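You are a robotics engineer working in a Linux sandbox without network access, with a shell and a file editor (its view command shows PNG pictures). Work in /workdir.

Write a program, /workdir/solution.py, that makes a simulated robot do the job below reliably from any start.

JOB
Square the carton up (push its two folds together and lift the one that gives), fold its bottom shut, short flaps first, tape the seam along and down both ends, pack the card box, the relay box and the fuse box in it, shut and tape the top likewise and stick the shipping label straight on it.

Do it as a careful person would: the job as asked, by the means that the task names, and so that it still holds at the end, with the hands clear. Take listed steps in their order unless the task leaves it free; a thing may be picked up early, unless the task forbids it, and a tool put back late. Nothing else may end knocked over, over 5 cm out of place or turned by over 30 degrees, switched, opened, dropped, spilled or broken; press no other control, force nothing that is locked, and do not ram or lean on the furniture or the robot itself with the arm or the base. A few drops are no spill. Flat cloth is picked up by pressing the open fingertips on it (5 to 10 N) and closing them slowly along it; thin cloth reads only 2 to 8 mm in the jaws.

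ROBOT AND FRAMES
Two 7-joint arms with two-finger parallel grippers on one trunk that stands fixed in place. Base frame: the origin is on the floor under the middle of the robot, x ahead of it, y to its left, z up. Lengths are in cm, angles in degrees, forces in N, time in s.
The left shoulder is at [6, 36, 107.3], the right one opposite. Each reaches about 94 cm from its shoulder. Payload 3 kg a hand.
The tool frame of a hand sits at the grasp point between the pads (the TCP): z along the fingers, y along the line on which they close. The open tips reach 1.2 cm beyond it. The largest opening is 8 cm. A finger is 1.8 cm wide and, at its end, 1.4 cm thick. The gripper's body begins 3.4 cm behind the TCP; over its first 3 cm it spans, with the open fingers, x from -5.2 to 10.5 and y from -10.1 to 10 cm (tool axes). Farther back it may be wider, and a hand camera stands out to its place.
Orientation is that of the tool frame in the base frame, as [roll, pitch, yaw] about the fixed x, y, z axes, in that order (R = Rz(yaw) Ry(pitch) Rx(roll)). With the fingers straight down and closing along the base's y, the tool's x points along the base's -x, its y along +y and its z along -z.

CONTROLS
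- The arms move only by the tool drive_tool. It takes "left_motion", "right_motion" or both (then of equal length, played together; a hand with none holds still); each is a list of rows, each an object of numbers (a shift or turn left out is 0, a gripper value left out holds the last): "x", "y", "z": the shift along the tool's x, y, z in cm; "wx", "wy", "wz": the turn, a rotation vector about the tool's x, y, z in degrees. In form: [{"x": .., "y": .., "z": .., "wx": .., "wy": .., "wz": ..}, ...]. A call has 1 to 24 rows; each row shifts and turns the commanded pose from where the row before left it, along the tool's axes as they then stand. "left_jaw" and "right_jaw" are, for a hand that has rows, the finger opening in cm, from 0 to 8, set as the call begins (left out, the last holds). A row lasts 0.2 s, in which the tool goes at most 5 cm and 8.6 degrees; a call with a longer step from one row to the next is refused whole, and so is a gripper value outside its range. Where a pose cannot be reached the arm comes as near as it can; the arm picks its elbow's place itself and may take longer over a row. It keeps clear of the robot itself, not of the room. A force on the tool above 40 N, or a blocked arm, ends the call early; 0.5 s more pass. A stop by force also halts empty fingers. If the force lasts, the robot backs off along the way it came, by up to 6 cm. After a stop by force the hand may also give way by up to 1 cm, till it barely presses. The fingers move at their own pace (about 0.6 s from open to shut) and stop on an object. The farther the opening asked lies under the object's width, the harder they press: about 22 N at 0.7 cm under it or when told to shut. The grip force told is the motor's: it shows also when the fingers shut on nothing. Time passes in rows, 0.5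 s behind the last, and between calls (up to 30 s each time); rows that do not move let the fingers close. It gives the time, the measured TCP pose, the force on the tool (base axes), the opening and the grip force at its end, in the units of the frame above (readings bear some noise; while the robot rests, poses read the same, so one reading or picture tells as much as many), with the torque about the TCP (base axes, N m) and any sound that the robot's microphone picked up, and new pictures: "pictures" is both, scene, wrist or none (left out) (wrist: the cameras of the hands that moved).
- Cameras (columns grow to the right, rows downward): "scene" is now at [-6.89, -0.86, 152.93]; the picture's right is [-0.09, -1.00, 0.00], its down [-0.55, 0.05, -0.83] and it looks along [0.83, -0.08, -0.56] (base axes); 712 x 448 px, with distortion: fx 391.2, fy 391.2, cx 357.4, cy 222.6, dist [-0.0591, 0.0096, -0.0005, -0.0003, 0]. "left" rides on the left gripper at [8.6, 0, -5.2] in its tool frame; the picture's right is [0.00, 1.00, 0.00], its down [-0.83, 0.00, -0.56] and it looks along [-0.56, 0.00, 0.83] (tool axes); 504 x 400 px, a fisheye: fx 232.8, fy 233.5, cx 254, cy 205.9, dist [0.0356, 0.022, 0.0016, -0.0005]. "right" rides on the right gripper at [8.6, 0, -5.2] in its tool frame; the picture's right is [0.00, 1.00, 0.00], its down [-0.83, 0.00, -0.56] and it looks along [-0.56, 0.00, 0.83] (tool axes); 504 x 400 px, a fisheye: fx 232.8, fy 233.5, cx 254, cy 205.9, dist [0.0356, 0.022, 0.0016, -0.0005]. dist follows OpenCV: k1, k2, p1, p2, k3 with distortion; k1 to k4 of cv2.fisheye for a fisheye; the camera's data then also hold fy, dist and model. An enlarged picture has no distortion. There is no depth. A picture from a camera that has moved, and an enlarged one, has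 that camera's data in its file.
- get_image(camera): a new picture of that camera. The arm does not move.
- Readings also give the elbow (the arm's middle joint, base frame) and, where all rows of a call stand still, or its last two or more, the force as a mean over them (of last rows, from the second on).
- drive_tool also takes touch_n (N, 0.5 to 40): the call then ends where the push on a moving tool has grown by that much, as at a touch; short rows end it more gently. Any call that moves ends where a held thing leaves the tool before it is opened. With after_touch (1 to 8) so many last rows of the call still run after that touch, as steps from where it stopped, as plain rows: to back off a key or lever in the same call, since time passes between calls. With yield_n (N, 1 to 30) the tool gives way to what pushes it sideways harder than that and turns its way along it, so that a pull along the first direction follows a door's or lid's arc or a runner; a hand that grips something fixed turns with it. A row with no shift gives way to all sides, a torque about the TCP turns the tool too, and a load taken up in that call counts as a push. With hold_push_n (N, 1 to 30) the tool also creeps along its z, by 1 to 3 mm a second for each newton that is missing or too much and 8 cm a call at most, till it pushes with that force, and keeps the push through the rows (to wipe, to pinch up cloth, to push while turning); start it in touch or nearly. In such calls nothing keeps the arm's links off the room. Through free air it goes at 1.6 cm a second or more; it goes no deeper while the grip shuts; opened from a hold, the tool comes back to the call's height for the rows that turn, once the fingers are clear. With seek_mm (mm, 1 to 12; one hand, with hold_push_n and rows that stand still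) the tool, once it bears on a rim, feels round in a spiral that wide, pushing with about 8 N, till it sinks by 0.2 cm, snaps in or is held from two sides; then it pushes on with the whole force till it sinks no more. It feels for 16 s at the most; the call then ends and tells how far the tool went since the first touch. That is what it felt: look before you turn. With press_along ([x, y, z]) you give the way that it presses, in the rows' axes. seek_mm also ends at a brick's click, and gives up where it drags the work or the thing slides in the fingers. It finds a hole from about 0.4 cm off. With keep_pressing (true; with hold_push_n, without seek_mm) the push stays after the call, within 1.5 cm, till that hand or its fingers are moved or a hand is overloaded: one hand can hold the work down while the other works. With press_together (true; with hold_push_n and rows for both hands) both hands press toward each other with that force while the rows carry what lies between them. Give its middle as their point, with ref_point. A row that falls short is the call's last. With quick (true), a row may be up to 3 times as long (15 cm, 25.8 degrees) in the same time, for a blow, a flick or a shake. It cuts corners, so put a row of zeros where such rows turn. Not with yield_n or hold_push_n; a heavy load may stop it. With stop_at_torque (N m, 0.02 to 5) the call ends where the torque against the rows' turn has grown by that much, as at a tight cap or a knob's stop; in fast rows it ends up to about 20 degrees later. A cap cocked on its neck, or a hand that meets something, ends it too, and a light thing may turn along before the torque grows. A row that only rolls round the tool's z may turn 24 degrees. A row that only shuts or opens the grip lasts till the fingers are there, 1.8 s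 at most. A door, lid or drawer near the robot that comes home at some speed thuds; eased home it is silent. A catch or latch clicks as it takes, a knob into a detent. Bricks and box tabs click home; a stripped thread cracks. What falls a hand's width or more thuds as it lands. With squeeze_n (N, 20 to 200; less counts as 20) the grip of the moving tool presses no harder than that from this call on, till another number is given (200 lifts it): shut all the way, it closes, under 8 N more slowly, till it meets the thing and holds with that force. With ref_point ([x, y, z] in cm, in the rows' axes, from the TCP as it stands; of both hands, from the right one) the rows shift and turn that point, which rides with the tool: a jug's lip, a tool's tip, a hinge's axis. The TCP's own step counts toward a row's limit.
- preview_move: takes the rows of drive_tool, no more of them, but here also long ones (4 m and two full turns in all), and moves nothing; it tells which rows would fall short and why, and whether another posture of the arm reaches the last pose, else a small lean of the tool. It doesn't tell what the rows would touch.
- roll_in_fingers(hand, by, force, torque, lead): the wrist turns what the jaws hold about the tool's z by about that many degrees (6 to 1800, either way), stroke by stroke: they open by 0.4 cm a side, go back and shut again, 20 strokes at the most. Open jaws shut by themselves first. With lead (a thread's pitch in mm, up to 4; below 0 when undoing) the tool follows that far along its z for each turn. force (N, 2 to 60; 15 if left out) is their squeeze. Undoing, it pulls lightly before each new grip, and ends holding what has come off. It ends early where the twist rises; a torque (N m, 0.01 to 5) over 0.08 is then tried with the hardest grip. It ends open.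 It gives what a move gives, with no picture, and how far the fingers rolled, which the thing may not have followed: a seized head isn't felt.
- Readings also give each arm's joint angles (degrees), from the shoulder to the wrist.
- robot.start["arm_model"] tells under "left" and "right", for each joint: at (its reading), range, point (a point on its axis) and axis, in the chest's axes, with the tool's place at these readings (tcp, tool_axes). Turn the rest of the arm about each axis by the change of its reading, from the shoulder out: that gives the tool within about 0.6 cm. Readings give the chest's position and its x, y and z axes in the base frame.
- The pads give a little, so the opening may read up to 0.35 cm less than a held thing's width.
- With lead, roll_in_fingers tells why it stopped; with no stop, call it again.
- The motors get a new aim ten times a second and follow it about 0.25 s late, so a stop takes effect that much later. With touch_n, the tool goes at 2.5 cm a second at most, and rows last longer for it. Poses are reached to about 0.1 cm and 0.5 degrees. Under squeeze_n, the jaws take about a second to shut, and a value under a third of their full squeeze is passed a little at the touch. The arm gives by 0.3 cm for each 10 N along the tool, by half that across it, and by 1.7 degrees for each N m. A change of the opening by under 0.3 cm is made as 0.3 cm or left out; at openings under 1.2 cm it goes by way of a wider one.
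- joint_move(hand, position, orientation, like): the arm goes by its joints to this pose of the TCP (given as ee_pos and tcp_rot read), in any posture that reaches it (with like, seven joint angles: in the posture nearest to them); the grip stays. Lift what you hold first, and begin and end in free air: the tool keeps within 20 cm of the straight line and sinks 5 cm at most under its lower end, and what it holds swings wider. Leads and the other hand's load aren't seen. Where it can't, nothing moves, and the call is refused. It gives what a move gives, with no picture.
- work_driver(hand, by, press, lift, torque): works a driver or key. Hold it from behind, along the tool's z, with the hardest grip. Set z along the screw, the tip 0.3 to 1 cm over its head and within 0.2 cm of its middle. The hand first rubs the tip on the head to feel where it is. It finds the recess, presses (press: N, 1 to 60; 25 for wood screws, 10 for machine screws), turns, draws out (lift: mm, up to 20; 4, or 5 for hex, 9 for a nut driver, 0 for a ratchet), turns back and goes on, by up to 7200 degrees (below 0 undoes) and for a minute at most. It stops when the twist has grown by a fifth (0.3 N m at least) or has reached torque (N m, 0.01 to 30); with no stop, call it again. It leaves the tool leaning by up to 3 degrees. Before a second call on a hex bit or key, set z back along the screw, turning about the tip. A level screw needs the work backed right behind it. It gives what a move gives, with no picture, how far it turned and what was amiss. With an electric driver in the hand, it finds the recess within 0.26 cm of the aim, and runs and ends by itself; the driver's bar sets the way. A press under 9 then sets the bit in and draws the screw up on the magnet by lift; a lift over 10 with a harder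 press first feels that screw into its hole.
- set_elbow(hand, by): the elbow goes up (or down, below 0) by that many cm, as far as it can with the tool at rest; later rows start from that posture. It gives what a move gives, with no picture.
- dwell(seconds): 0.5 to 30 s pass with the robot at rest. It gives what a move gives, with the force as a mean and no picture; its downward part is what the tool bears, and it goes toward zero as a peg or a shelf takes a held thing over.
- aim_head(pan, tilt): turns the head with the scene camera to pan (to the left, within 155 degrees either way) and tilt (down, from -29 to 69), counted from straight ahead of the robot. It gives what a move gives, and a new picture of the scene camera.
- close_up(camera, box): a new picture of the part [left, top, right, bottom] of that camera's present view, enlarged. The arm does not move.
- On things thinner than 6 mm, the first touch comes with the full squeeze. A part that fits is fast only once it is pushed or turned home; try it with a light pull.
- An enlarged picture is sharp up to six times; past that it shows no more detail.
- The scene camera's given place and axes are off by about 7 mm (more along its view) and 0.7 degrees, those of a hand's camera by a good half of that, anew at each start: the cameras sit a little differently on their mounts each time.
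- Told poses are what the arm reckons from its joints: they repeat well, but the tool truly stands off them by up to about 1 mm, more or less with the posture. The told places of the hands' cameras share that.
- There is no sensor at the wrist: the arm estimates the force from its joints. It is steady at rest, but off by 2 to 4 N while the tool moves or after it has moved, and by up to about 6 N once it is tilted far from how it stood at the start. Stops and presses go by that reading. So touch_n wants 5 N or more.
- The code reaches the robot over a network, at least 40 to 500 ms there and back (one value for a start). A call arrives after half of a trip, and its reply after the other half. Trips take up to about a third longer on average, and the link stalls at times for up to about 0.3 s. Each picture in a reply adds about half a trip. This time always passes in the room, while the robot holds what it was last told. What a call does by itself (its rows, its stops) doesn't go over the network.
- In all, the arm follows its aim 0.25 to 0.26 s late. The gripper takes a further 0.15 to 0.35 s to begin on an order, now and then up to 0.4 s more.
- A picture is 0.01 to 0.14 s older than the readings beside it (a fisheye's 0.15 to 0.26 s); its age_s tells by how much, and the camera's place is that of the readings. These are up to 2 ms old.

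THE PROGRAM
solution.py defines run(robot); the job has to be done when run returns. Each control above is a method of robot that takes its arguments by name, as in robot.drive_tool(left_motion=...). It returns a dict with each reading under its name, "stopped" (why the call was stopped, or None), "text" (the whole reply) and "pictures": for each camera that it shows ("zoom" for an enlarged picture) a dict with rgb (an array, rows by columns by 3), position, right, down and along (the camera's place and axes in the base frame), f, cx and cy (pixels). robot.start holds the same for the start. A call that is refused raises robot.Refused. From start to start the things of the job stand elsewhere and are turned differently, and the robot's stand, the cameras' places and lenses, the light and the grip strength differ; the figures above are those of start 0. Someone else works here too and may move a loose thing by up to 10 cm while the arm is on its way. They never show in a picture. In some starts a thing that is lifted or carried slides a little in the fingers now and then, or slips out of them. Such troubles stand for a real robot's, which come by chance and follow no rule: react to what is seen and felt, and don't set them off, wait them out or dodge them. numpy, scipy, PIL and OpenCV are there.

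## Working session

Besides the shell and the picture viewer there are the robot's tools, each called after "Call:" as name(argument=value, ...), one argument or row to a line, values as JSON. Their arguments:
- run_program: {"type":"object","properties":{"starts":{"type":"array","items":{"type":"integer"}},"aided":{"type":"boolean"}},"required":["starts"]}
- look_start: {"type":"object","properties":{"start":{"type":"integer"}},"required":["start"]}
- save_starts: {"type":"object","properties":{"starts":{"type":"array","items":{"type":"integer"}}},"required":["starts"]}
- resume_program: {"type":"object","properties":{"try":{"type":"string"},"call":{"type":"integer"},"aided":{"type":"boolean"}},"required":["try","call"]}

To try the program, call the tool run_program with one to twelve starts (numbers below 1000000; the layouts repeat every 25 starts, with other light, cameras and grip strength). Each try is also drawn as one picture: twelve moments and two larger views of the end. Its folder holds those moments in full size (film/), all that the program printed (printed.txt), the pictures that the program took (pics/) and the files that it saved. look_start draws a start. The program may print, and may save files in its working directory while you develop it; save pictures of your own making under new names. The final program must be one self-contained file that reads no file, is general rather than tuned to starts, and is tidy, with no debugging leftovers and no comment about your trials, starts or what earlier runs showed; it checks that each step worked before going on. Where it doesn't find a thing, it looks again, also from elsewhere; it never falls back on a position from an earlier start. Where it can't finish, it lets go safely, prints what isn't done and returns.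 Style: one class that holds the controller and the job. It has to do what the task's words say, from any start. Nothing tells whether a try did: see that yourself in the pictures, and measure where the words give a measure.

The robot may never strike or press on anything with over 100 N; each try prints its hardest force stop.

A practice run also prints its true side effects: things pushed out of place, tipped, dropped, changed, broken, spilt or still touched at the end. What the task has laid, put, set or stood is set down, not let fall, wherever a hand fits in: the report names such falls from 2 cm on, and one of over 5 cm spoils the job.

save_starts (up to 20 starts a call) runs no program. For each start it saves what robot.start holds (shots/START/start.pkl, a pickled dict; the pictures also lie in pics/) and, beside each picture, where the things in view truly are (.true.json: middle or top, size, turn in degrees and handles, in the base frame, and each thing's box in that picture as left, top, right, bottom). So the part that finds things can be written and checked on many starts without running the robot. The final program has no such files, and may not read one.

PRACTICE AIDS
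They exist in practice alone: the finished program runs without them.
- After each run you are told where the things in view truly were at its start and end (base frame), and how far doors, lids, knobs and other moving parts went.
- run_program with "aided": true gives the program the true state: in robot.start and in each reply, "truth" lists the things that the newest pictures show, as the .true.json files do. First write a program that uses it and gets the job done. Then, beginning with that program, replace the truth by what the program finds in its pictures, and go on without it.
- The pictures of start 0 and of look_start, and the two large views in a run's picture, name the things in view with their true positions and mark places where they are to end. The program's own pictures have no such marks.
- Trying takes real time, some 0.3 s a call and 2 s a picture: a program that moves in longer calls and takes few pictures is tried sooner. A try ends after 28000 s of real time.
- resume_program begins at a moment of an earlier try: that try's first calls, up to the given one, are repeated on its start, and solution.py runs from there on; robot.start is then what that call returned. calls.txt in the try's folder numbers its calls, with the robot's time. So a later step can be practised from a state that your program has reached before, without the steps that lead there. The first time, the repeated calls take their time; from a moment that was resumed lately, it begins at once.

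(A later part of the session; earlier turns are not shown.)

Call:
run_program(
  starts=[3],
  aided=true,
)

```text
start 3: the program ran to its end; ended at 22 s after 14 calls; force stops 0; side effects: none; picture: runs/003_start3/film.png
truly, at the start (base frame, cm): carton middle [73.8, -18.5, 74.2], turned -90.0 degrees; card box middle [68.3, 0.0, 75.8], turned 4.0 degrees; carton inside top [69.3, -18.5, 82.8], turned -90.0 degrees; relay box middle [67.3, 8.5, 75.4], turned -4.0 degrees; fuse box middle [59.5, 19.2, 75.6], turned 5.0 degrees; shipping label middle [86.8, 6.0, 81.5], turned -90.0 degrees; carton back bottom flap middle [64.4, -35.5, 75.2], turned to 0.0 degrees (shut 90.0, open 0.0); carton front bottom flap middle [64.4, -18.5, 74.2], turned to 0.0 degrees (shut 90.0, open 0.0); carton left bottom flap middle [64.8, -15.0, 74.9], turned to 0.0 degrees (shut 90.0, open 0.0); carton back wall middle [73.8, -35.5, 75.2], turned to 178.0 degrees (shut 90.0, open 0.0); carton right bottom flap middle [64.8, -39.0, 74.5], turned to -0.0 degrees (shut 90.0, open 0.0); carton left wall middle [73.8, -15.0, 74.9], turned to 2.0 degrees (shut 90.0, open 0.0); carton back top flap middle [83.2, -35.5, 75.2], turned to 0.0 degrees (shut 90.0, open 0.0); carton front top flap middle [83.2, -18.5, 74.2], turned to 0.0 degrees (shut 90.0, open 0.0); carton left top flap middle [82.8, -15.0, 74.9], turned to 0.0 degrees (shut 90.0, open 0.0)
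truly, at the end (base frame, cm): carton middle [73.8, -18.5, 74.2], turned -90.0 degrees; card box middle [68.3, 0.0, 75.8], turned 4.0 degrees; carton inside top [69.3, -18.5, 82.8], turned -90.0 degrees; relay box middle [67.3, 8.5, 75.4], turned -4.0 degrees; fuse box middle [59.5, 19.2, 75.6], turned 5.0 degrees; shipping label middle [86.8, 6.0, 81.5], turned -90.0 degrees; carton left wall middle [73.8, -15.0, 74.9], turned to 2.0 degrees (shut 90.0, open 0.0); label feeder middle [89.4, 6.0, 77.7], turned -90.0 degrees; carton left bottom flap middle [64.8, -15.0, 74.9], turned to 0.0 degrees (shut 90.0, open 0.0); carton front bottom flap middle [64.4, -18.5, 74.2], turned to 0.0 degrees (shut 90.0, open 0.0); carton left top flap middle [82.8, -15.0, 74.9], turned to 0.0 degrees (shut 90.0, open 0.0); carton front top flap middle [83.2, -18.5, 74.2], turned to 0.0 degrees (shut 90.0, open 0.0); carton back wall middle [73.8, -35.5, 75.2], turned to 178.0 degrees (shut 90.0, open 0.0); carton back bottom flap middle [64.4, -35.5, 75.2], turned to 0.0 degrees (shut 90.0, open 0.0); carton back top flap middle [83.2, -35.5, 75.2], turned to 0.0 degrees (shut 90.0, open 0.0); carton right bottom flap middle [64.8, -39.0, 74.5], turned to -0.0 degrees (shut 90.0, open 0.0)
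truly, parts that move: carton back bottom flap turns from 90 (shut) to 0 (open) degrees: 0 at the start, 0 to 0 on the way, 0 at the end; carton front bottom flap turns from 90 (shut) to 0 (open) degrees: 0 at the start, 0 to 0 on the way, 0 at the end; carton left bottom flap turns from 90 (shut) to 0 (open) degrees: 0 at the start, 0 to 0 on the way, 0 at the end; carton back wall turns from 90 (shut) to 0 (open) degrees: 178 at the start, 178 to 178 on the way, 178 at the end; carton right bottom flap turns from 90 (shut) to 0 (open) degrees: -0 at the start, -0 to -0 on the way, -0 at the end; carton left wall turns from 90 (shut) to 0 (open) degrees: 2 at the start, 2 to 2 on the way, 2 at the end; carton back top flap turns from 90 (shut) to 0 (open) degrees: 0 at the start, 0 to 0 on the way, 0 at the end; carton front top flap turns from 90 (shut) to 0 (open) degrees: 0 at the start, 0 to 0 on the way, 0 at the end
left err [-0.09  0.01  0.07]
right err [ 0.14  0.08 -0.01]
clock: 6.5
left_ee_pos: [39.96, 54.96, 110.04]
left_tcp_rot: [-180.0, 0.0, 180.0]
left_ft_force: [0.2, 0.1, 0.1]
left_moment: [0.03, 0.0, 0.0]
left_grip_width: 8.01
left_finger_force: 0.0
left_joint angles: [-6.3, -31.4, -20.3, 143.2, -11.3, 67.0, -19.3]
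left_elbow: [-4.09, 37.79, 138.31]
right_ee_pos: [35.14, -59.92, 109.99]
right_tcp_rot: [180.0, 0.0, -180.0]
right_ft_force: [2.6, -0.7, 0.6]
right_moment: [-0.07, 0.29, -0.05]
right_grip_width: 8.01
right_finger_force: 0.1
right_joint angles: [-15.4, -34.1, -21.2, 145.0, -12.6, 67.7, -28.3]
right_elbow: [-5.7, -35.9, 137.81]
right joints allow a turn about the tool's z of: [210.0, -230.0]
chest position: [0.01, -0.02, 107.31]
chest axes: [[1.0, 0.0, 0.0], [0.0, 1.0, 0.0], [0.0, 0.0, 1.0]]
head pan, tilt: [1.7, 43.1]
clock: 8.0
left_ee_pos: [39.96, 54.97, 110.04]
left_tcp_rot: [-180.0, 0.0, 180.0]
left_ft_force: [0.0, 0.2, 0.0]
left_moment: [0.02, -0.01, 0.0]
left_grip_width: 8.01
left_finger_force: 0.0
left_joint angles: [-6.3, -31.4, -20.3, 143.2, -11.3, 67.0, -19.3]
left_elbow: [-4.09, 37.79, 138.31]
right_ee_pos: [35.14, -59.91, 109.99]
right_tcp_rot: [180.0, 0.0, -180.0]
right_ft_force: [2.6, -0.7, 0.7]
right_moment: [-0.07, 0.28, -0.05]
right_grip_width: 8.01
right_finger_force: 0.1
right_joint angles: [-15.4, -34.1, -21.2, 145.0, -12.6, 67.7, -28.3]
right_elbow: [-5.7, -35.9, 137.81]
chest position: [0.01, -0.02, 107.31]
chest axes: [[1.0, 0.0, 0.0], [0.0, 1.0, 0.0], [0.0, 0.0, 1.0]]
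head pan, tilt: [-11.9, 42.0]
4.41 times; it has an f, cx and cy of its own
{'position': array([ -7.62,  -1.86, 151.59]), 'right': array([-0.207 , -0.9783,  0.    ]), 'down': array([-0.6543,  0.1385, -0.7435]), 'along': array([ 0.7273, -0.1539, -0.6688]), 'f': 1658.3, 'cx': 344.0, 'cy': 547.1, 'age_s': 0.049} (449, 712, 3)
right err [0.12 0.15 0.05]
right err [ 0.16  0.23 -0.02]
left err [-0.07 -0.05 -0.02]
left hand would fall short: row 1 (row 1: the arm is stretched; short by 44.1 cm and 0.0 degrees; no clear posture reaches the last pose from here)
['Refused', '_answer', '_n', 'start']
```

```bash
cd /workdir; ls -R runs/003_start3 | head -80; cat runs/003_start3/calls.txt | cut -c1-200
```

```text
runs/003_start3:
calls.txt
film
film.png
pics
printed.txt
solution.py

runs/003_start3/film:
00_0s.png
01_0s.png
02_6s.png
03_6s.png
04_8s.png
05_8s.png
06_13s.png
07_13s.png
08_21s.png
09_21s.png
10_22s.png
11_22s.png

runs/003_start3/pics:
000_left.json
000_left.png
000_right.json
000_right.png
000_scene.json
000_scene.png
004_scene.json
004_scene.png
005_zoom.json
005_zoom.png
006_zoom.json
006_zoom.png
007_zoom.json
007_zoom.png
008_zoom.json
008_zoom.png
009_right.json
009_right.png
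010_zoom.json
010_zoom.png
012_right.json
012_right.png
013_zoom.json
013_zoom.png
014_left.json
014_left.png
014_scene.json
014_scene.png
015_zoom.json
015_zoom.png
1 2.5 s drive_tool
2 6.5 s drive_tool
3 8.0 s aim_head
4 8.4 s close_up
5 9.0 s close_up
6 9.4 s close_up
7 9.9 s close_up
8 12.7 s drive_tool
9 13.2 s close_up
10 16.1 s drive_tool
11 16.5 s close_up
12 20.7 s drive_tool
13 21.3 s close_up
14 21.8 s preview_move
```

View /workdir/runs/003_start3/film.png

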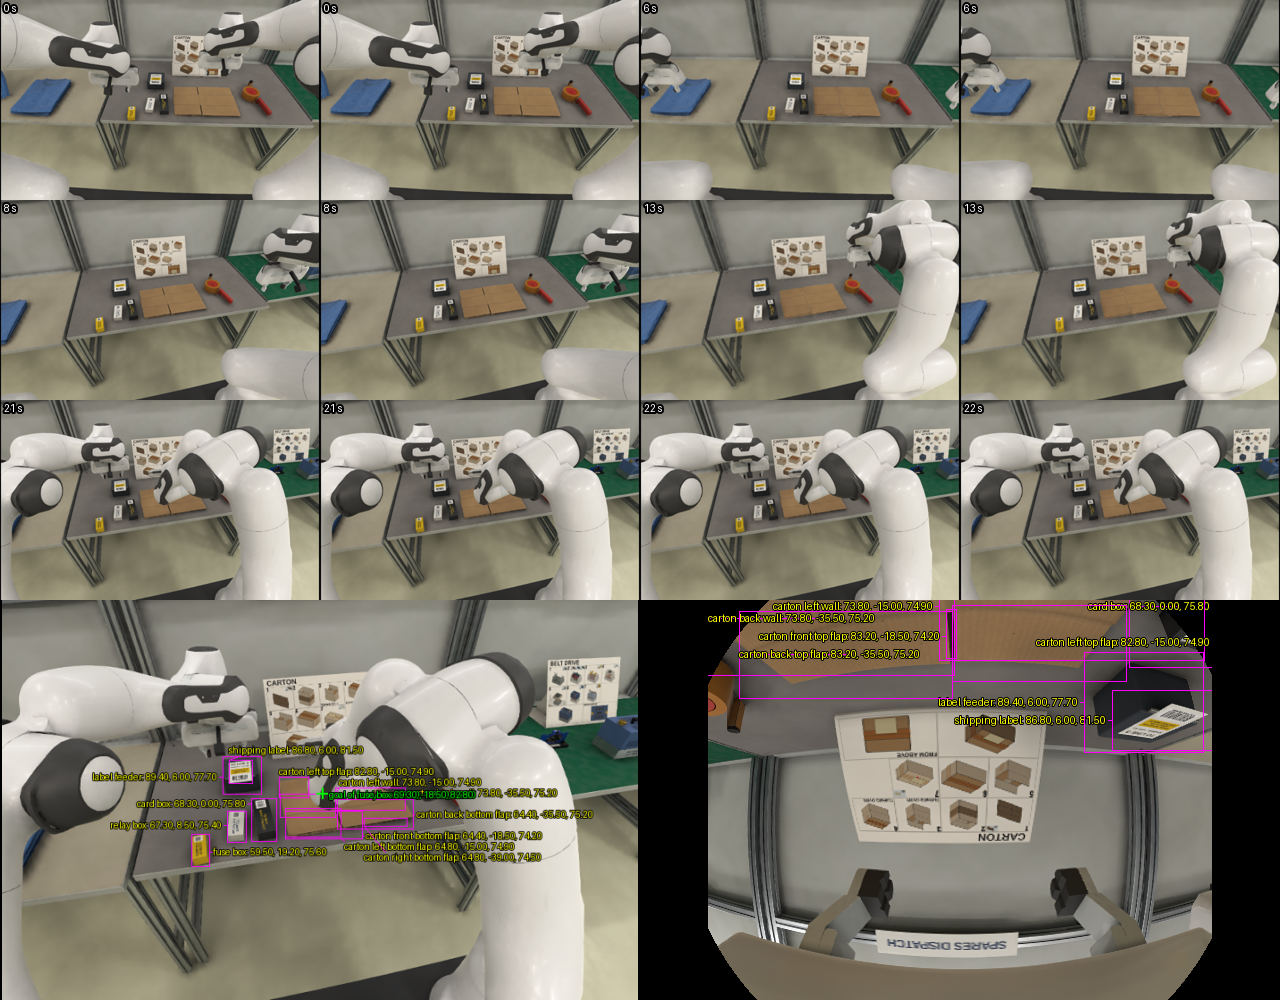

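```bash
cd /workdir; python3 -c "
import cv2
p='runs/003_start3/pics/'
a=cv2.imread(p+'013_zoom.png'); print(a.shape); a=cv2.resize(a[::-1,::-1],None,fx=2.4,fy=2.4,interpolation=cv2.INTER_CUBIC); cv2.imwrite('pics/a.png',a)
import numpy as np
ims=[cv2.imread(p+n) for n in ['006_zoom.png','007_zoom.png','008_zoom.png','010_zoom.png']]
W=np.zeros((900,1430,3),np.uint8)
for i,m in enumerate(ims):
    m=m[:450,:715]; W[(i//2)*450:(i//2)*450+m.shape[0],(i%2)*715:(i%2)*715+m.shape[1]]=m
cv2.imwrite('pics/b.png',W)
"
```

```text
(504, 504, 3)
```

View /workdir/pics/a.png

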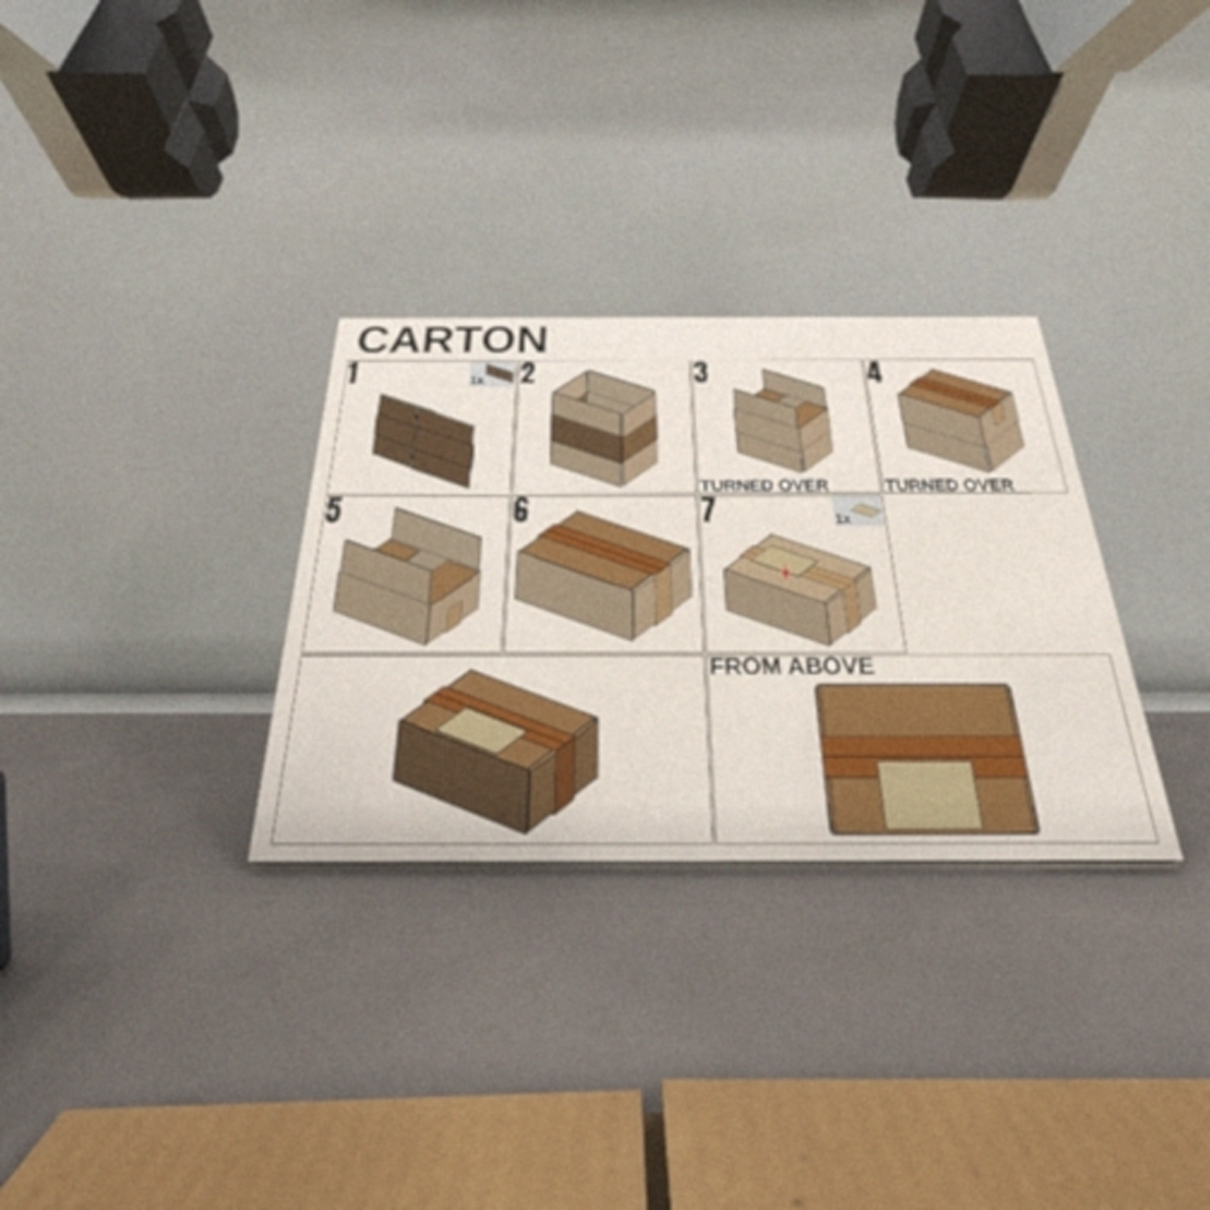

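View /workdir/pics/b.png

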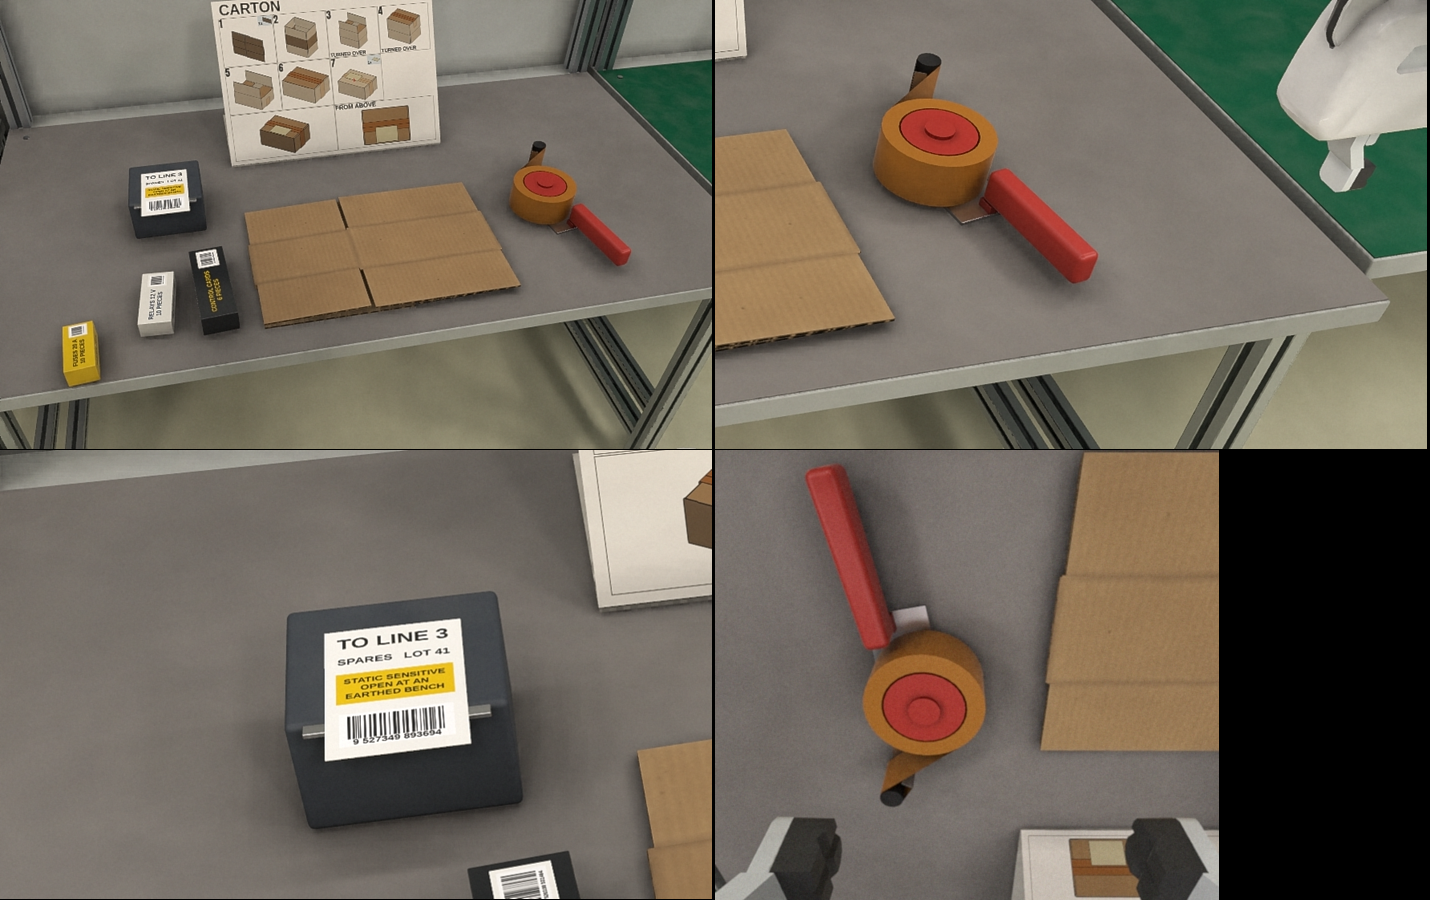

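```bash
cd /workdir; cat > dev/lib.py <<'E'
import numpy as np, cv2, math
from scipy.spatial.transform import Rotation as Rot, Slerp
np.set_printoptions(precision=2,suppress=True,linewidth=200)
def rpy2R(r): return Rot.from_euler('xyz', r, degrees=True).as_matrix()
def R2rpy(R): return Rot.from_matrix(R).as_euler('xyz', degrees=True)
def V(*a): return np.array(a,float)
def unit(v): v=np.array(v,float); return v/np.linalg.norm(v)
def frame(z, y=None, x=None):
    z=unit(z)
    if y is not None:
        y=np.array(y,float); y=unit(y-z*(y@z)); x=np.cross(y,z)
    else:
        x=np.array(x,float); x=unit(x-z*(x@z)); y=np.cross(z,x)
    return np.stack([x,y,z],1)
def Ra(ax,a): return Rot.from_rotvec(unit(ax)*math.radians(a)).as_matrix()
def Rz(a): return Ra([0,0,1],a)
def Ry(a): return Ra([0,1,0],a)
def Rx(a): return Ra([1,0,0],a)
def ang(Ra_,Rb): return math.degrees(Rot.from_matrix(Ra_.T@Rb).magnitude())
DOWN=np.diag([-1.,1,-1])
L,R_='left','right'
class B:
    def __init__(s,robot):
        s.r=robot; s.last=robot.start; s.T={}; s.note(robot.start)
        s.cmd={h:s.pose(h) for h in('left','right')}; s.v=True
    def note(s,r):
        if 'left_ee_pos' in r: s.last=r
        for t in r.get('truth') or []: s.T[t['name']]=t
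        return r
    def pose(s,h): return np.array(s.last[h+'_ee_pos'],float), rpy2R(s.last[h+'_tcp_rot'])
    def F(s,h): return np.array(s.last[h+'_ft_force'])
    def path(s,step=4,rot=8,jaw=None,**kw):
        ways={h:kw.pop(h) for h in (L,R_) if h in kw}
        ways={h:[(s.cmd[h][0] if w[0] is None else np.array(w[0],float),w[1]) for w in ws] for h,ws in ways.items()}
        n=max(len(w) for w in ways.values()); P={h:[s.cmd[h]] for h in ways}
        for i in range(n):
            tg={}
            for h,w in ways.items():
                p,R=w[min(i,len(w)-1)]; tg[h]=(p,P[h][-1][1] if R is None else R)
            k=max(max(1,math.ceil(max(np.linalg.norm(tg[h][0]-P[h][-1][0])/step,ang(tg[h][1],P[h][-1][1])/rot)-1e-6)) for h in ways)
            for h in ways:
                p0,R0=P[h][-1]; rv=Rot.from_matrix(R0.T@tg[h][1]).as_rotvec()
                for j in range(1,k+1): P[h].append((p0+(tg[h][0]-p0)*j/k,R0@Rot.from_rotvec(rv*j/k).as_matrix()))
        N=len(next(iter(P.values())))-1; pic=kw.pop('pictures',None)
        for i in range(0,N,24):
            a={}
            for h in ways:
                rows=[]
                for j in range(i,min(N,i+24)):
                    (p0,R0),(p1,R1)=P[h][j],P[h][j+1]; l=R0.T@(p1-p0); w=np.degrees(Rot.from_matrix(R0.T@R1).as_rotvec())
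                    rows.append(dict(zip(('x','y','z','wx','wy','wz'),map(float,[*l,*w]))))
                a[h+'_motion']=rows
                if jaw and h in jaw: a[h+'_jaw']=jaw[h]
            if pic and i+24>=N: a['pictures']=pic
            s.note(s.r.drive_tool(**a,**kw))
            if s.last['stopped']:
                print('STOP',s.last['stopped'])
                for h in ways: s.cmd[h]=s.pose(h)
                break
            for h in ways: s.cmd[h]=P[h][min(N,i+24)]
        for h in ways:
            e=s.pose(h)[0]-P[h][-1][0]; ea=ang(s.pose(h)[1],P[h][-1][1])
            if s.v: print('#%d'%s.r._n,h[0],'at',s.pose(h)[0],'err',e,'%.1f'%ea,'F',s.F(h),'M',s.last[h+'_moment'],'w',s.last[h+'_grip_width'],s.last[h+'_finger_force'])
            if (np.linalg.norm(e)>1.5 or ea>5 or 'hold_push_n' in kw) : s.cmd[h]=s.pose(h); s.extra()
        if s.v: s.extra(('sound','heard','microphone'))
        return s.last
    def extra(s,keys=None):
        for l in s.last['text'].split('\n'):
            if keys is not None:
                if any(k in l for k in keys): print('   >',l)
            elif not l.startswith(('left_','right_','clock','chest','head','truth','left joints','right joints')): print('   >',l[:300])
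    def go(s,h,p=None,R=None,jaw=None,**kw):
        return s.path(**{h:[(p,R)]},jaw=None if jaw is None else {h:jaw},**kw)
    def rel(s,h,d,R=None,**kw): return s.go(h,s.cmd[h][0]+np.array(d,float),R,**kw)
    def grip(s,h,w,**kw): return s.go(h,None,None,jaw=w,**kw)
    def jm(s,h,p,R,like=None):
        a=dict(hand=h,position=[float(x) for x in p],orientation=[float(x) for x in R2rpy(R)])
        if like is not None: a['like']=[float(x) for x in like]
        s.note(s.r.joint_move(**a)); s.cmd[h]=(np.array(p,float),R); print('jm',h,s.pose(h)[0],s.last[h+'_joint angles'])
    def img(s,c='scene'): return s.note(s.r.get_image(camera=c))
    def zoom(s,pt,size=30,c='scene'):
        if c not in getattr(s,'cams',{}) or c!='scene':
            s.cams=getattr(s,'cams',{}); s.cams[c]=s.img(c)['pictures'][c]
        k=s.cams[c]; u,v=project(k,[pt])[0]; d=np.linalg.norm(np.array(pt)-k['position']); w=k['f']*size/d
        H,W=k['rgb'].shape[:2]; h=w*H/W
        return s.note(s.r.close_up(camera=c,box=[int(max(0,u-w)),int(max(0,v-h)),int(min(W,u+w)),int(min(H,v+h))]))
    def head(s,pan,tilt):
        r=s.note(s.r.aim_head(pan=pan,tilt=tilt)); s.cams=getattr(s,'cams',{}); s.cams['scene']=r['pictures']['scene']
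    def state(s):
        o=[]
        for n,t in s.T.items():
            if 'now' in t: o.append('%s %.0f'%(n.replace('carton ',''),t['now']))
        print('   ST',', '.join(sorted(o)),'|',{k:v for k,v in s.T.get('carton',{}).items() if k in('centre','yaw','tilt')})
def project(k,P):
    P=np.array(P,float)-k['position']; x,y,z=P@k['right'],P@k['down'],P@k['along']
    d=k.get('dist'); fy=k.get('fy',k['f'])
    if k.get('model')=='fisheye':
        r=np.hypot(x,y); t=np.arctan2(r,z); td=t*(1+d[0]*t**2+d[1]*t**4+d[2]*t**6+d[3]*t**8); a,b=x/r*td,y/r*td
    else:
        a,b=x/z,y/z
        if d is not None:
            r2=a*a+b*b; g=1+d[0]*r2+d[1]*r2*r2; a,b=a*g+2*d[2]*a*b+d[3]*(r2+2*a*a),b*g+d[2]*(r2+2*b*b)+2*d[3]*a*b
    return np.stack([k['f']*a+k['cx'],fy*b+k['cy']],-1)
def lookat(cam,tg,xdir):
    """tool pose that puts the hand camera at cam, looking at tg; xdir: rough direction of tool x"""
    al=unit(np.array(tg,float)-cam); up=np.array(xdir,float); up=unit(up-al*(up@al))
    Cw=np.stack([np.cross(-up,al),-up,al],1); Ct=np.array([[0,1,0],[-.829,0,-.559],[-.559,0,.829]]).T
    R=Rot.from_matrix(Cw@Ct.T).as_matrix(); return np.array(cam,float)-R@V(8.6,0,-5.2),R
E
cat > dev/mk.sh <<'E'
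#!/bin/bash
cat /workdir/dev/lib.py - > /workdir/solution.py
E
chmod +x dev/mk.sh
cat > dev/sheet.py <<'E'
import sys,cv2,glob,numpy as np,os
# sheet.py RUN cols width name...   (names: prefixes in pics/ or film/)
run=sys.argv[1]; 
if run=='last': run=max(glob.glob('/workdir/runs/*'),key=os.path.getmtime)
else: run=glob.glob(f'/workdir/runs/{run}*')[0]
cols=int(sys.argv[2]); w=int(sys.argv[3]); fs=[]
for n in sys.argv[4:]:
    if n.startswith('f'): fs+=sorted(glob.glob(f'{run}/film/{n[1:]}*.png'))
    else: fs+=[f for f in sorted(glob.glob(f'{run}/pics/{n}*.png')) if not os.path.basename(f).startswith('000') or n.startswith('000')]
ims=[]
for f in fs:
    m=cv2.imread(f); s=w/m.shape[1]; m=cv2.resize(m,None,fx=s,fy=s,interpolation=cv2.INTER_AREA if s<1 else cv2.INTER_CUBIC)
    cv2.putText(m,os.path.basename(f)[:-4],(3,14),0,0.5,(0,255,255),1); ims.append(m)
rows=[]
for i in range(0,len(ims),cols):
    h=max(m.shape[0] for m in ims[i:i+cols]); r=np.zeros((h,w*cols,3),np.uint8)
    for j,m in enumerate(ims[i:i+cols]): r[:m.shape[0],j*w:j*w+m.shape[1]]=m[:,:w]
    rows.append(r)
cv2.imwrite('/workdir/pics/s.png',np.vstack(rows)); print(run,len(ims))
E
dev/mk.sh <<'E'
def run(robot):
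    b=B(robot)
    b.path(left=[([45,30,115],DOWN)],right=[([45,-60,112],DOWN)])
    b.head(-15,42)
    b.img('right')
    g=b.T['red tape gun']; print(g)
    c=V(*g['centre']); hd=V(*g['handles'][0]); u=Rz(g['yaw'])@V(1,0,0); v=Rz(g['yaw'])@V(0,1,0)
    b.go(R_,*lookat(c+V(0,0,30),c,-u)); b.zoom(c,19,'right')
    tip=c+u*11
    b.go(R_,*lookat(tip+V(0,0,17),tip,-u)); b.zoom(tip,8,'right')
    Rg=Rz(g['yaw']+19)@DOWN
    gp=hd+ (Rz(g['yaw']+19)@V(3,0,0))
    b.go(R_,gp+V(0,0,8),Rg,pictures='wrist')
    print(b.last['text'])
E
```

```text
(no output)
```

Call:
run_program(
  starts=[3],
  aided=true,
)

```text
start 3: the program crashed; ended at 5 s after 3 calls; force stops 0; side effects: none; picture: runs/004_start3/film.png
truly, at the start (base frame, cm): carton middle [73.8, -18.5, 74.2], turned -90.0 degrees; card box middle [68.3, 0.0, 75.8], turned 4.0 degrees; carton inside top [69.3, -18.5, 82.8], turned -90.0 degrees; relay box middle [67.3, 8.5, 75.4], turned -4.0 degrees; fuse box middle [59.5, 19.2, 75.6], turned 5.0 degrees; shipping label middle [86.8, 6.0, 81.5], turned -90.0 degrees; carton back bottom flap middle [64.4, -35.5, 75.2], turned to 0.0 degrees (shut 90.0, open 0.0); carton front bottom flap middle [64.4, -18.5, 74.2], turned to 0.0 degrees (shut 90.0, open 0.0); carton left bottom flap middle [64.8, -15.0, 74.9], turned to 0.0 degrees (shut 90.0, open 0.0); carton back wall middle [73.8, -35.5, 75.2], turned to 178.0 degrees (shut 90.0, open 0.0); carton right bottom flap middle [64.8, -39.0, 74.5], turned to -0.0 degrees (shut 90.0, open 0.0); carton left wall middle [73.8, -15.0, 74.9], turned to 2.0 degrees (shut 90.0, open 0.0); carton back top flap middle [83.2, -35.5, 75.2], turned to 0.0 degrees (shut 90.0, open 0.0);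 carton front top flap middle [83.2, -18.5, 74.2], turned to 0.0 degrees (shut 90.0, open 0.0); carton left top flap middle [82.8, -15.0, 74.9], turned to 0.0 degrees (shut 90.0, open 0.0)
truly, at the end (base frame, cm): carton middle [73.8, -18.5, 74.2], turned -90.0 degrees; card box middle [68.3, 0.0, 75.8], turned 4.0 degrees; carton inside top [69.3, -18.5, 82.8], turned -90.0 degrees; relay box middle [67.3, 8.5, 75.4], turned -4.0 degrees; fuse box middle [59.5, 19.2, 75.6], turned 5.0 degrees; shipping label middle [86.8, 6.0, 81.5], turned -90.0 degrees
truly, parts that move: carton back bottom flap turns from 90 (shut) to 0 (open) degrees: 0 at the start, 0 to 0 on the way, 0 at the end; carton front bottom flap turns from 90 (shut) to 0 (open) degrees: 0 at the start, 0 to 0 on the way, 0 at the end; carton left bottom flap turns from 90 (shut) to 0 (open) degrees: 0 at the start, 0 to 0 on the way, 0 at the end; carton back wall turns from 90 (shut) to 0 (open) degrees: 178 at the start, 178 to 178 on the way, 178 at the end; carton right bottom flap turns from 90 (shut) to 0 (open) degrees: -0 at the start, -0 to -0 on the way, -0 at the end; carton left wall turns from 90 (shut) to 0 (open) degrees: 2 at the start, 2 to 2 on the way, 2 at the end; carton back top flap turns from 90 (shut) to 0 (open) degrees: 0 at the start, 0 to 0 on the way, 0 at the end; carton front top flap turns from 90 (shut) to 0 (open) degrees: 0 at the start, 0 to 0 on the way, 0 at the end
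#2 l at [ 44.96  30.   114.96] err [-0.04  0.   -0.04] 0.0 F [ 0.7 -1.6 -0.5] M [0.18, 0.02, 0.02] w 8.01 0.0
#2 r at [ 44.99 -60.   112.06] err [-0.01  0.    0.06] 0.1 F [ 3.2 -0.8 -1.8] M [0.11, 0.49, -0.05] w 8.01 0.0
Traceback (most recent call last):
  File "solution.py", line 114, in run
    g=b.T['red tape gun']; print(g)
      ~~~^^^^^^^^^^^^^^^^
KeyError: 'red tape gun'
```

```bash
cd /workdir; python3 dev/sheet.py last 2 700 '*zoom' 
```

```text
Traceback (most recent call last):
  File "/workdir/dev/sheet.py", line 19, in <module>
    cv2.imwrite('/workdir/pics/s.png',np.vstack(rows)); print(run,len(ims))
                                      ~~~~~~~~~^^^^^^
    return _nx.concatenate(arrs, 0, dtype=dtype, casting=casting)
           ~~~~~~~~~~~~~~~^^^^^^^^^^^^^^^^^^^^^^^^^^^^^^^^^^^^^^^
ValueError: need at least one array to concatenate
```

View /workdir/pics/s.png

```text
The path /workdir/pics/s.png does not exist. Please provide a valid path.
```

```bash
cd /workdir; dev/mk.sh <<'E'
def run(robot):
    b=B(robot)
    b.path(left=[([45,30,115],DOWN)],right=[([45,-60,112],DOWN)])
    b.head(-15,42); print([t['name'] for t in b.last['truth']])
    g=b.T['red tape gun']; print(g)
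    c=V(*g['centre']); hd=V(*g['handles'][0]); u=Rz(g['yaw'])@V(1,0,0); v=Rz(g['yaw'])@V(0,1,0)
    b.go(R_,*lookat(c+V(0,0,32),c,-u)); b.zoom(c,20,'right')
    tip=c+u*11
    b.go(R_,*lookat(tip+V(0,0,19),tip,-u)); b.zoom(tip,8,'right')
    Rg=Rz(g['yaw']+19)@DOWN
    b.go(R_,hd+V(0,0,8),Rg,pictures='wrist')
    print([t['name'] for t in b.last['truth']])
E
```

```text
(no output)
```

Call:
run_program(
  starts=[10],
  aided=true,
)

```text
start 10: the program ran to its end; ended at 14 s after 9 calls; force stops 0; side effects: none; picture: runs/005_start10/film.png
truly, at the start (base frame, cm): carton middle [73.8, -13.5, 74.2], turned -90.0 degrees; card box middle [68.3, 5.0, 75.8], turned 4.0 degrees; carton inside top [69.3, -13.5, 82.8], turned -90.0 degrees; relay box middle [65.6, 23.7, 75.4], turned 89.0 degrees; fuse box middle [79.4, 20.5, 75.6], turned 2.0 degrees; shipping label middle [86.8, 11.0, 81.5], turned -90.0 degrees; carton back bottom flap middle [64.4, -30.5, 75.2], turned to 0.0 degrees (shut 90.0, open 0.0); carton right bottom flap middle [64.8, -34.0, 74.5], turned to -0.0 degrees (shut 90.0, open 0.0); carton back wall middle [73.8, -30.5, 75.2], turned to 178.0 degrees (shut 90.0, open 0.0); carton front bottom flap middle [64.4, -13.5, 74.2], turned to 0.0 degrees (shut 90.0, open 0.0); carton left bottom flap middle [64.8, -10.0, 74.9], turned to 0.0 degrees (shut 90.0, open 0.0); carton left wall middle [73.8, -10.0, 74.9], turned to 2.0 degrees (shut 90.0, open 0.0); carton back top flap middle [83.2, -30.5, 75.2], turned to 0.0 degrees (shut 90.0, open 0.0); carton front top flap middle [83.2, -13.5, 74.2], turned to 0.0 degrees (shut 90.0, open 0.0); carton left top flap middle [82.8, -10.0, 74.9], turned to 0.0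 degrees (shut 90.0, open 0.0); red tape gun middle [75.7, -55.6, 76.9], turned 10.0 degrees
truly, at the end (base frame, cm): carton middle [73.8, -13.5, 74.2], turned -90.0 degrees; card box middle [68.3, 5.0, 75.8], turned 4.0 degrees; carton inside top [69.3, -13.5, 82.8], turned -90.0 degrees; relay box middle [65.6, 23.7, 75.4], turned 89.0 degrees; fuse box middle [79.4, 20.5, 75.6], turned 2.0 degrees; shipping label middle [86.8, 11.0, 81.5], turned -90.0 degrees; red tape gun middle [75.7, -55.6, 76.9], turned 10.0 degrees; carton right bottom flap middle [64.8, -34.0, 74.5], turned to -0.0 degrees (shut 90.0, open 0.0); carton right wall middle [73.8, -34.0, 74.5], turned to 2.0 degrees (shut 90.0, open 0.0); carton back bottom flap middle [64.4, -30.5, 75.2], turned to 0.0 degrees (shut 90.0, open 0.0); carton back wall middle [73.8, -30.5, 75.2], turned to 178.0 degrees (shut 90.0, open 0.0); carton right top flap middle [82.8, -34.0, 74.5], turned to -0.0 degrees (shut 90.0, open 0.0); carton back top flap middle [83.2, -30.5, 75.2], turned to 0.0 degrees (shut 90.0, open 0.0)
truly, parts that move: carton back bottom flap turns from 90 (shut) to 0 (open) degrees: 0 at the start, 0 to 0 on the way, 0 at the end; carton right bottom flap turns from 90 (shut) to 0 (open) degrees: -0 at the start, -0 to -0 on the way, -0 at the end; carton back wall turns from 90 (shut) to 0 (open) degrees: 178 at the start, 178 to 178 on the way, 178 at the end; carton front bottom flap turns from 90 (shut) to 0 (open) degrees: 0 at the start, 0 to 0 on the way, 0 at the end; carton left bottom flap turns from 90 (shut) to 0 (open) degrees: 0 at the start, 0 to 0 on the way, 0 at the end; carton left wall turns from 90 (shut) to 0 (open) degrees: 2 at the start, 2 to 2 on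 the way, 2 at the end; carton back top flap turns from 90 (shut) to 0 (open) degrees: 0 at the start, 0 to 0 on the way, 0 at the end; carton front top flap turns from 90 (shut) to 0 (open) degrees: 0 at the start, 0 to 0 on the way, 0 at the end
#2 l at [ 44.95  30.   114.94] err [-0.05  0.   -0.06] 0.0 F [ 1.2  0.8 -1. ] M [-0.22, 0.08, -0.01] w 8.0 0.1
#2 r at [ 45.04 -59.95 112.04] err [0.04 0.05 0.04] 0.2 F [ 0.7  0.1 -1. ] M [0.01, 0.11, 0.0] w 8.0 0.1
['carton', 'card box', 'carton inside', 'relay box', 'fuse box', 'shipping label']
{'name': 'red tape gun', 'centre': [75.7, -55.6, 76.9], 'size': [30.7, 12.5, 5.8], 'yaw': 10.0, 'tilt': 0, 'foot_top_z': [74.0, 79.8], 'handles': [[66.8, -58.9, 76.9]]}
#4 r at [ 72.49 -55.87 102.29] err [-7.37 -1.    2.51] 7.8 F [-0.1  0.3 -0.3] M [-0.01, -0.11, 0.22] w 8.0 0.1
   > right hand out of reach, approached as far as the arm can: row 8 (row 8: the arm is stretched; short by 0.5 cm and 0.0 degrees)
#7 r at [ 72.45 -55.84 102.23] err [-18.24  -2.88  15.45] 7.6 F [ 0.3  0.4 -0.6] M [0.01, 0.0, 0.14] w 8.0 0.0
   > right hand out of reach, approached as far as the arm can: row 1 (row 1: the arm is stretched; short by 3.3 cm and 1.0 degrees)
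#10 r at [ 66.77 -58.92  84.87] err [-0.03 -0.02 -0.03] 0.3 F [ 0.8 -0.1 -0.1] M [-0.01, 0.07, 0.04] w 8.0 0.1
['carton', 'card box', 'carton inside', 'relay box', 'fuse box', 'shipping label', 'red tape gun', 'carton right bottom flap', 'carton right wall', 'carton back bottom flap', 'carton back wall', 'carton right top flap', 'carton back top flap']
```

```bash
cd /workdir; python3 dev/sheet.py last 2 700 '*zoom' 
```

```text
/workdir/runs/005_start10 2
```

View /workdir/pics/s.png

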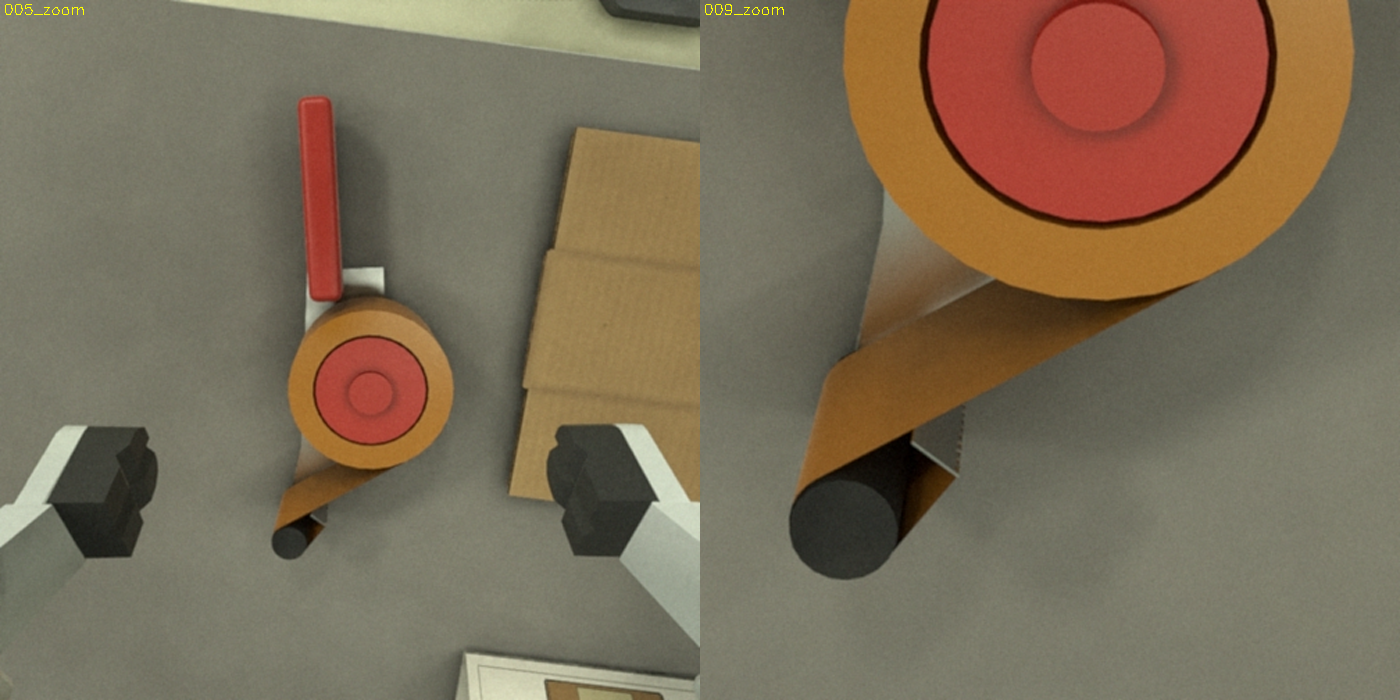

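```bash
cd /workdir; cat > dev/ana.py <<'E'
import sys; sys.path.insert(0,'/workdir/dev')
from lib import *
import json,glob,os
def runp(r):
    return max(glob.glob('/workdir/runs/*'),key=os.path.getmtime) if r=='last' else glob.glob(f'/workdir/runs/{r}*')[0]
def load(r,n):
    f=sorted(glob.glob(f'{runp(r)}/pics/{n}*.png'))[0]; k=json.load(open(f[:-4]+'.json'))
    k={a:(np.array(b) if isinstance(b,list) else b) for a,b in k.items()}; k['rgb']=cv2.imread(f)[...,::-1].copy(); return k
def ortho(k,o,ex,ey,xr,yr,res):
    xs=np.arange(xr[0],xr[1],res); ys=np.arange(yr[1],yr[0],-res); X,Y=np.meshgrid(xs,ys)
    P=np.array(o)+X[...,None]*ex+Y[...,None]*ey; uv=project(k,P.reshape(-1,3)).reshape(*X.shape,2).astype(np.float32)
    return cv2.remap(k['rgb'],uv[...,0],uv[...,1],cv2.INTER_CUBIC)
def grid(m,xr,yr,res,st=1):
    m=m.copy(); o=m.copy()
    for x in range(math.ceil(xr[0]),int(xr[1])+1):
        if x%st==0: c=int(round((x-xr[0])/res)); cv2.line(o,(c,0),(c,m.shape[0]),(0,255,255),1); cv2.putText(m,str(x),(c+1,10),0,.35,(255,255,0),1)
    for y in range(math.ceil(yr[0]),int(yr[1])+1):
        if y%st==0: c=int(round((yr[1]-y)/res)); cv2.line(o,(0,c),(m.shape[1],c),(0,255,255),1); cv2.putText(m,str(y),(1,c-1),0,.35,(255,255,0),1)
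    return cv2.addWeighted(m,.75,o,.25,0)
def save(m,n='s'): cv2.imwrite(f'/workdir/pics/{n}.png',np.ascontiguousarray(m[...,::-1]))
def ray(k,uv):
    uv=np.array(uv,float).reshape(-1,1,2); K=np.array([[k['f'],0,k['cx']],[0,k.get('fy',k['f']),k['cy']],[0,0,1]])
    if k.get('model')=='fisheye': n=cv2.fisheye.undistortPoints(uv,K,np.array(k['dist'],float))
    else: n=cv2.undistortPoints(uv,K,None if k.get('dist') is None else np.array(k['dist'],float))
    n=n.reshape(-1,2); return n[:,:1]*k['right']+n[:,1:]*k['down']+k['along']
def onz(k,uv,z):
    d=ray(k,uv); return k['position']+d*((z-k['position'][2])/d[:,2:])
E
python3 - <<'E'
import sys; sys.path.insert(0,'/workdir/dev')
from ana import *
u=Rz(10)@V(1,0,0); v=Rz(10)@V(0,1,0)
k=load('005','005_zoom'); k2=load('005','009_zoom'); print(k['position'])
xr,yr=(-17,18),(-8,8)
a=grid(ortho(k,[75.7,-55.6,79.4],u,v,xr,yr,.025),xr,yr,.025)
b=grid(ortho(k,[75.7,-55.6,74.3],u,v,xr,yr,.025),xr,yr,.025)
save(np.vstack([a,b]))
E
```

```text
[ 67.13 -56.53 111.02]
```

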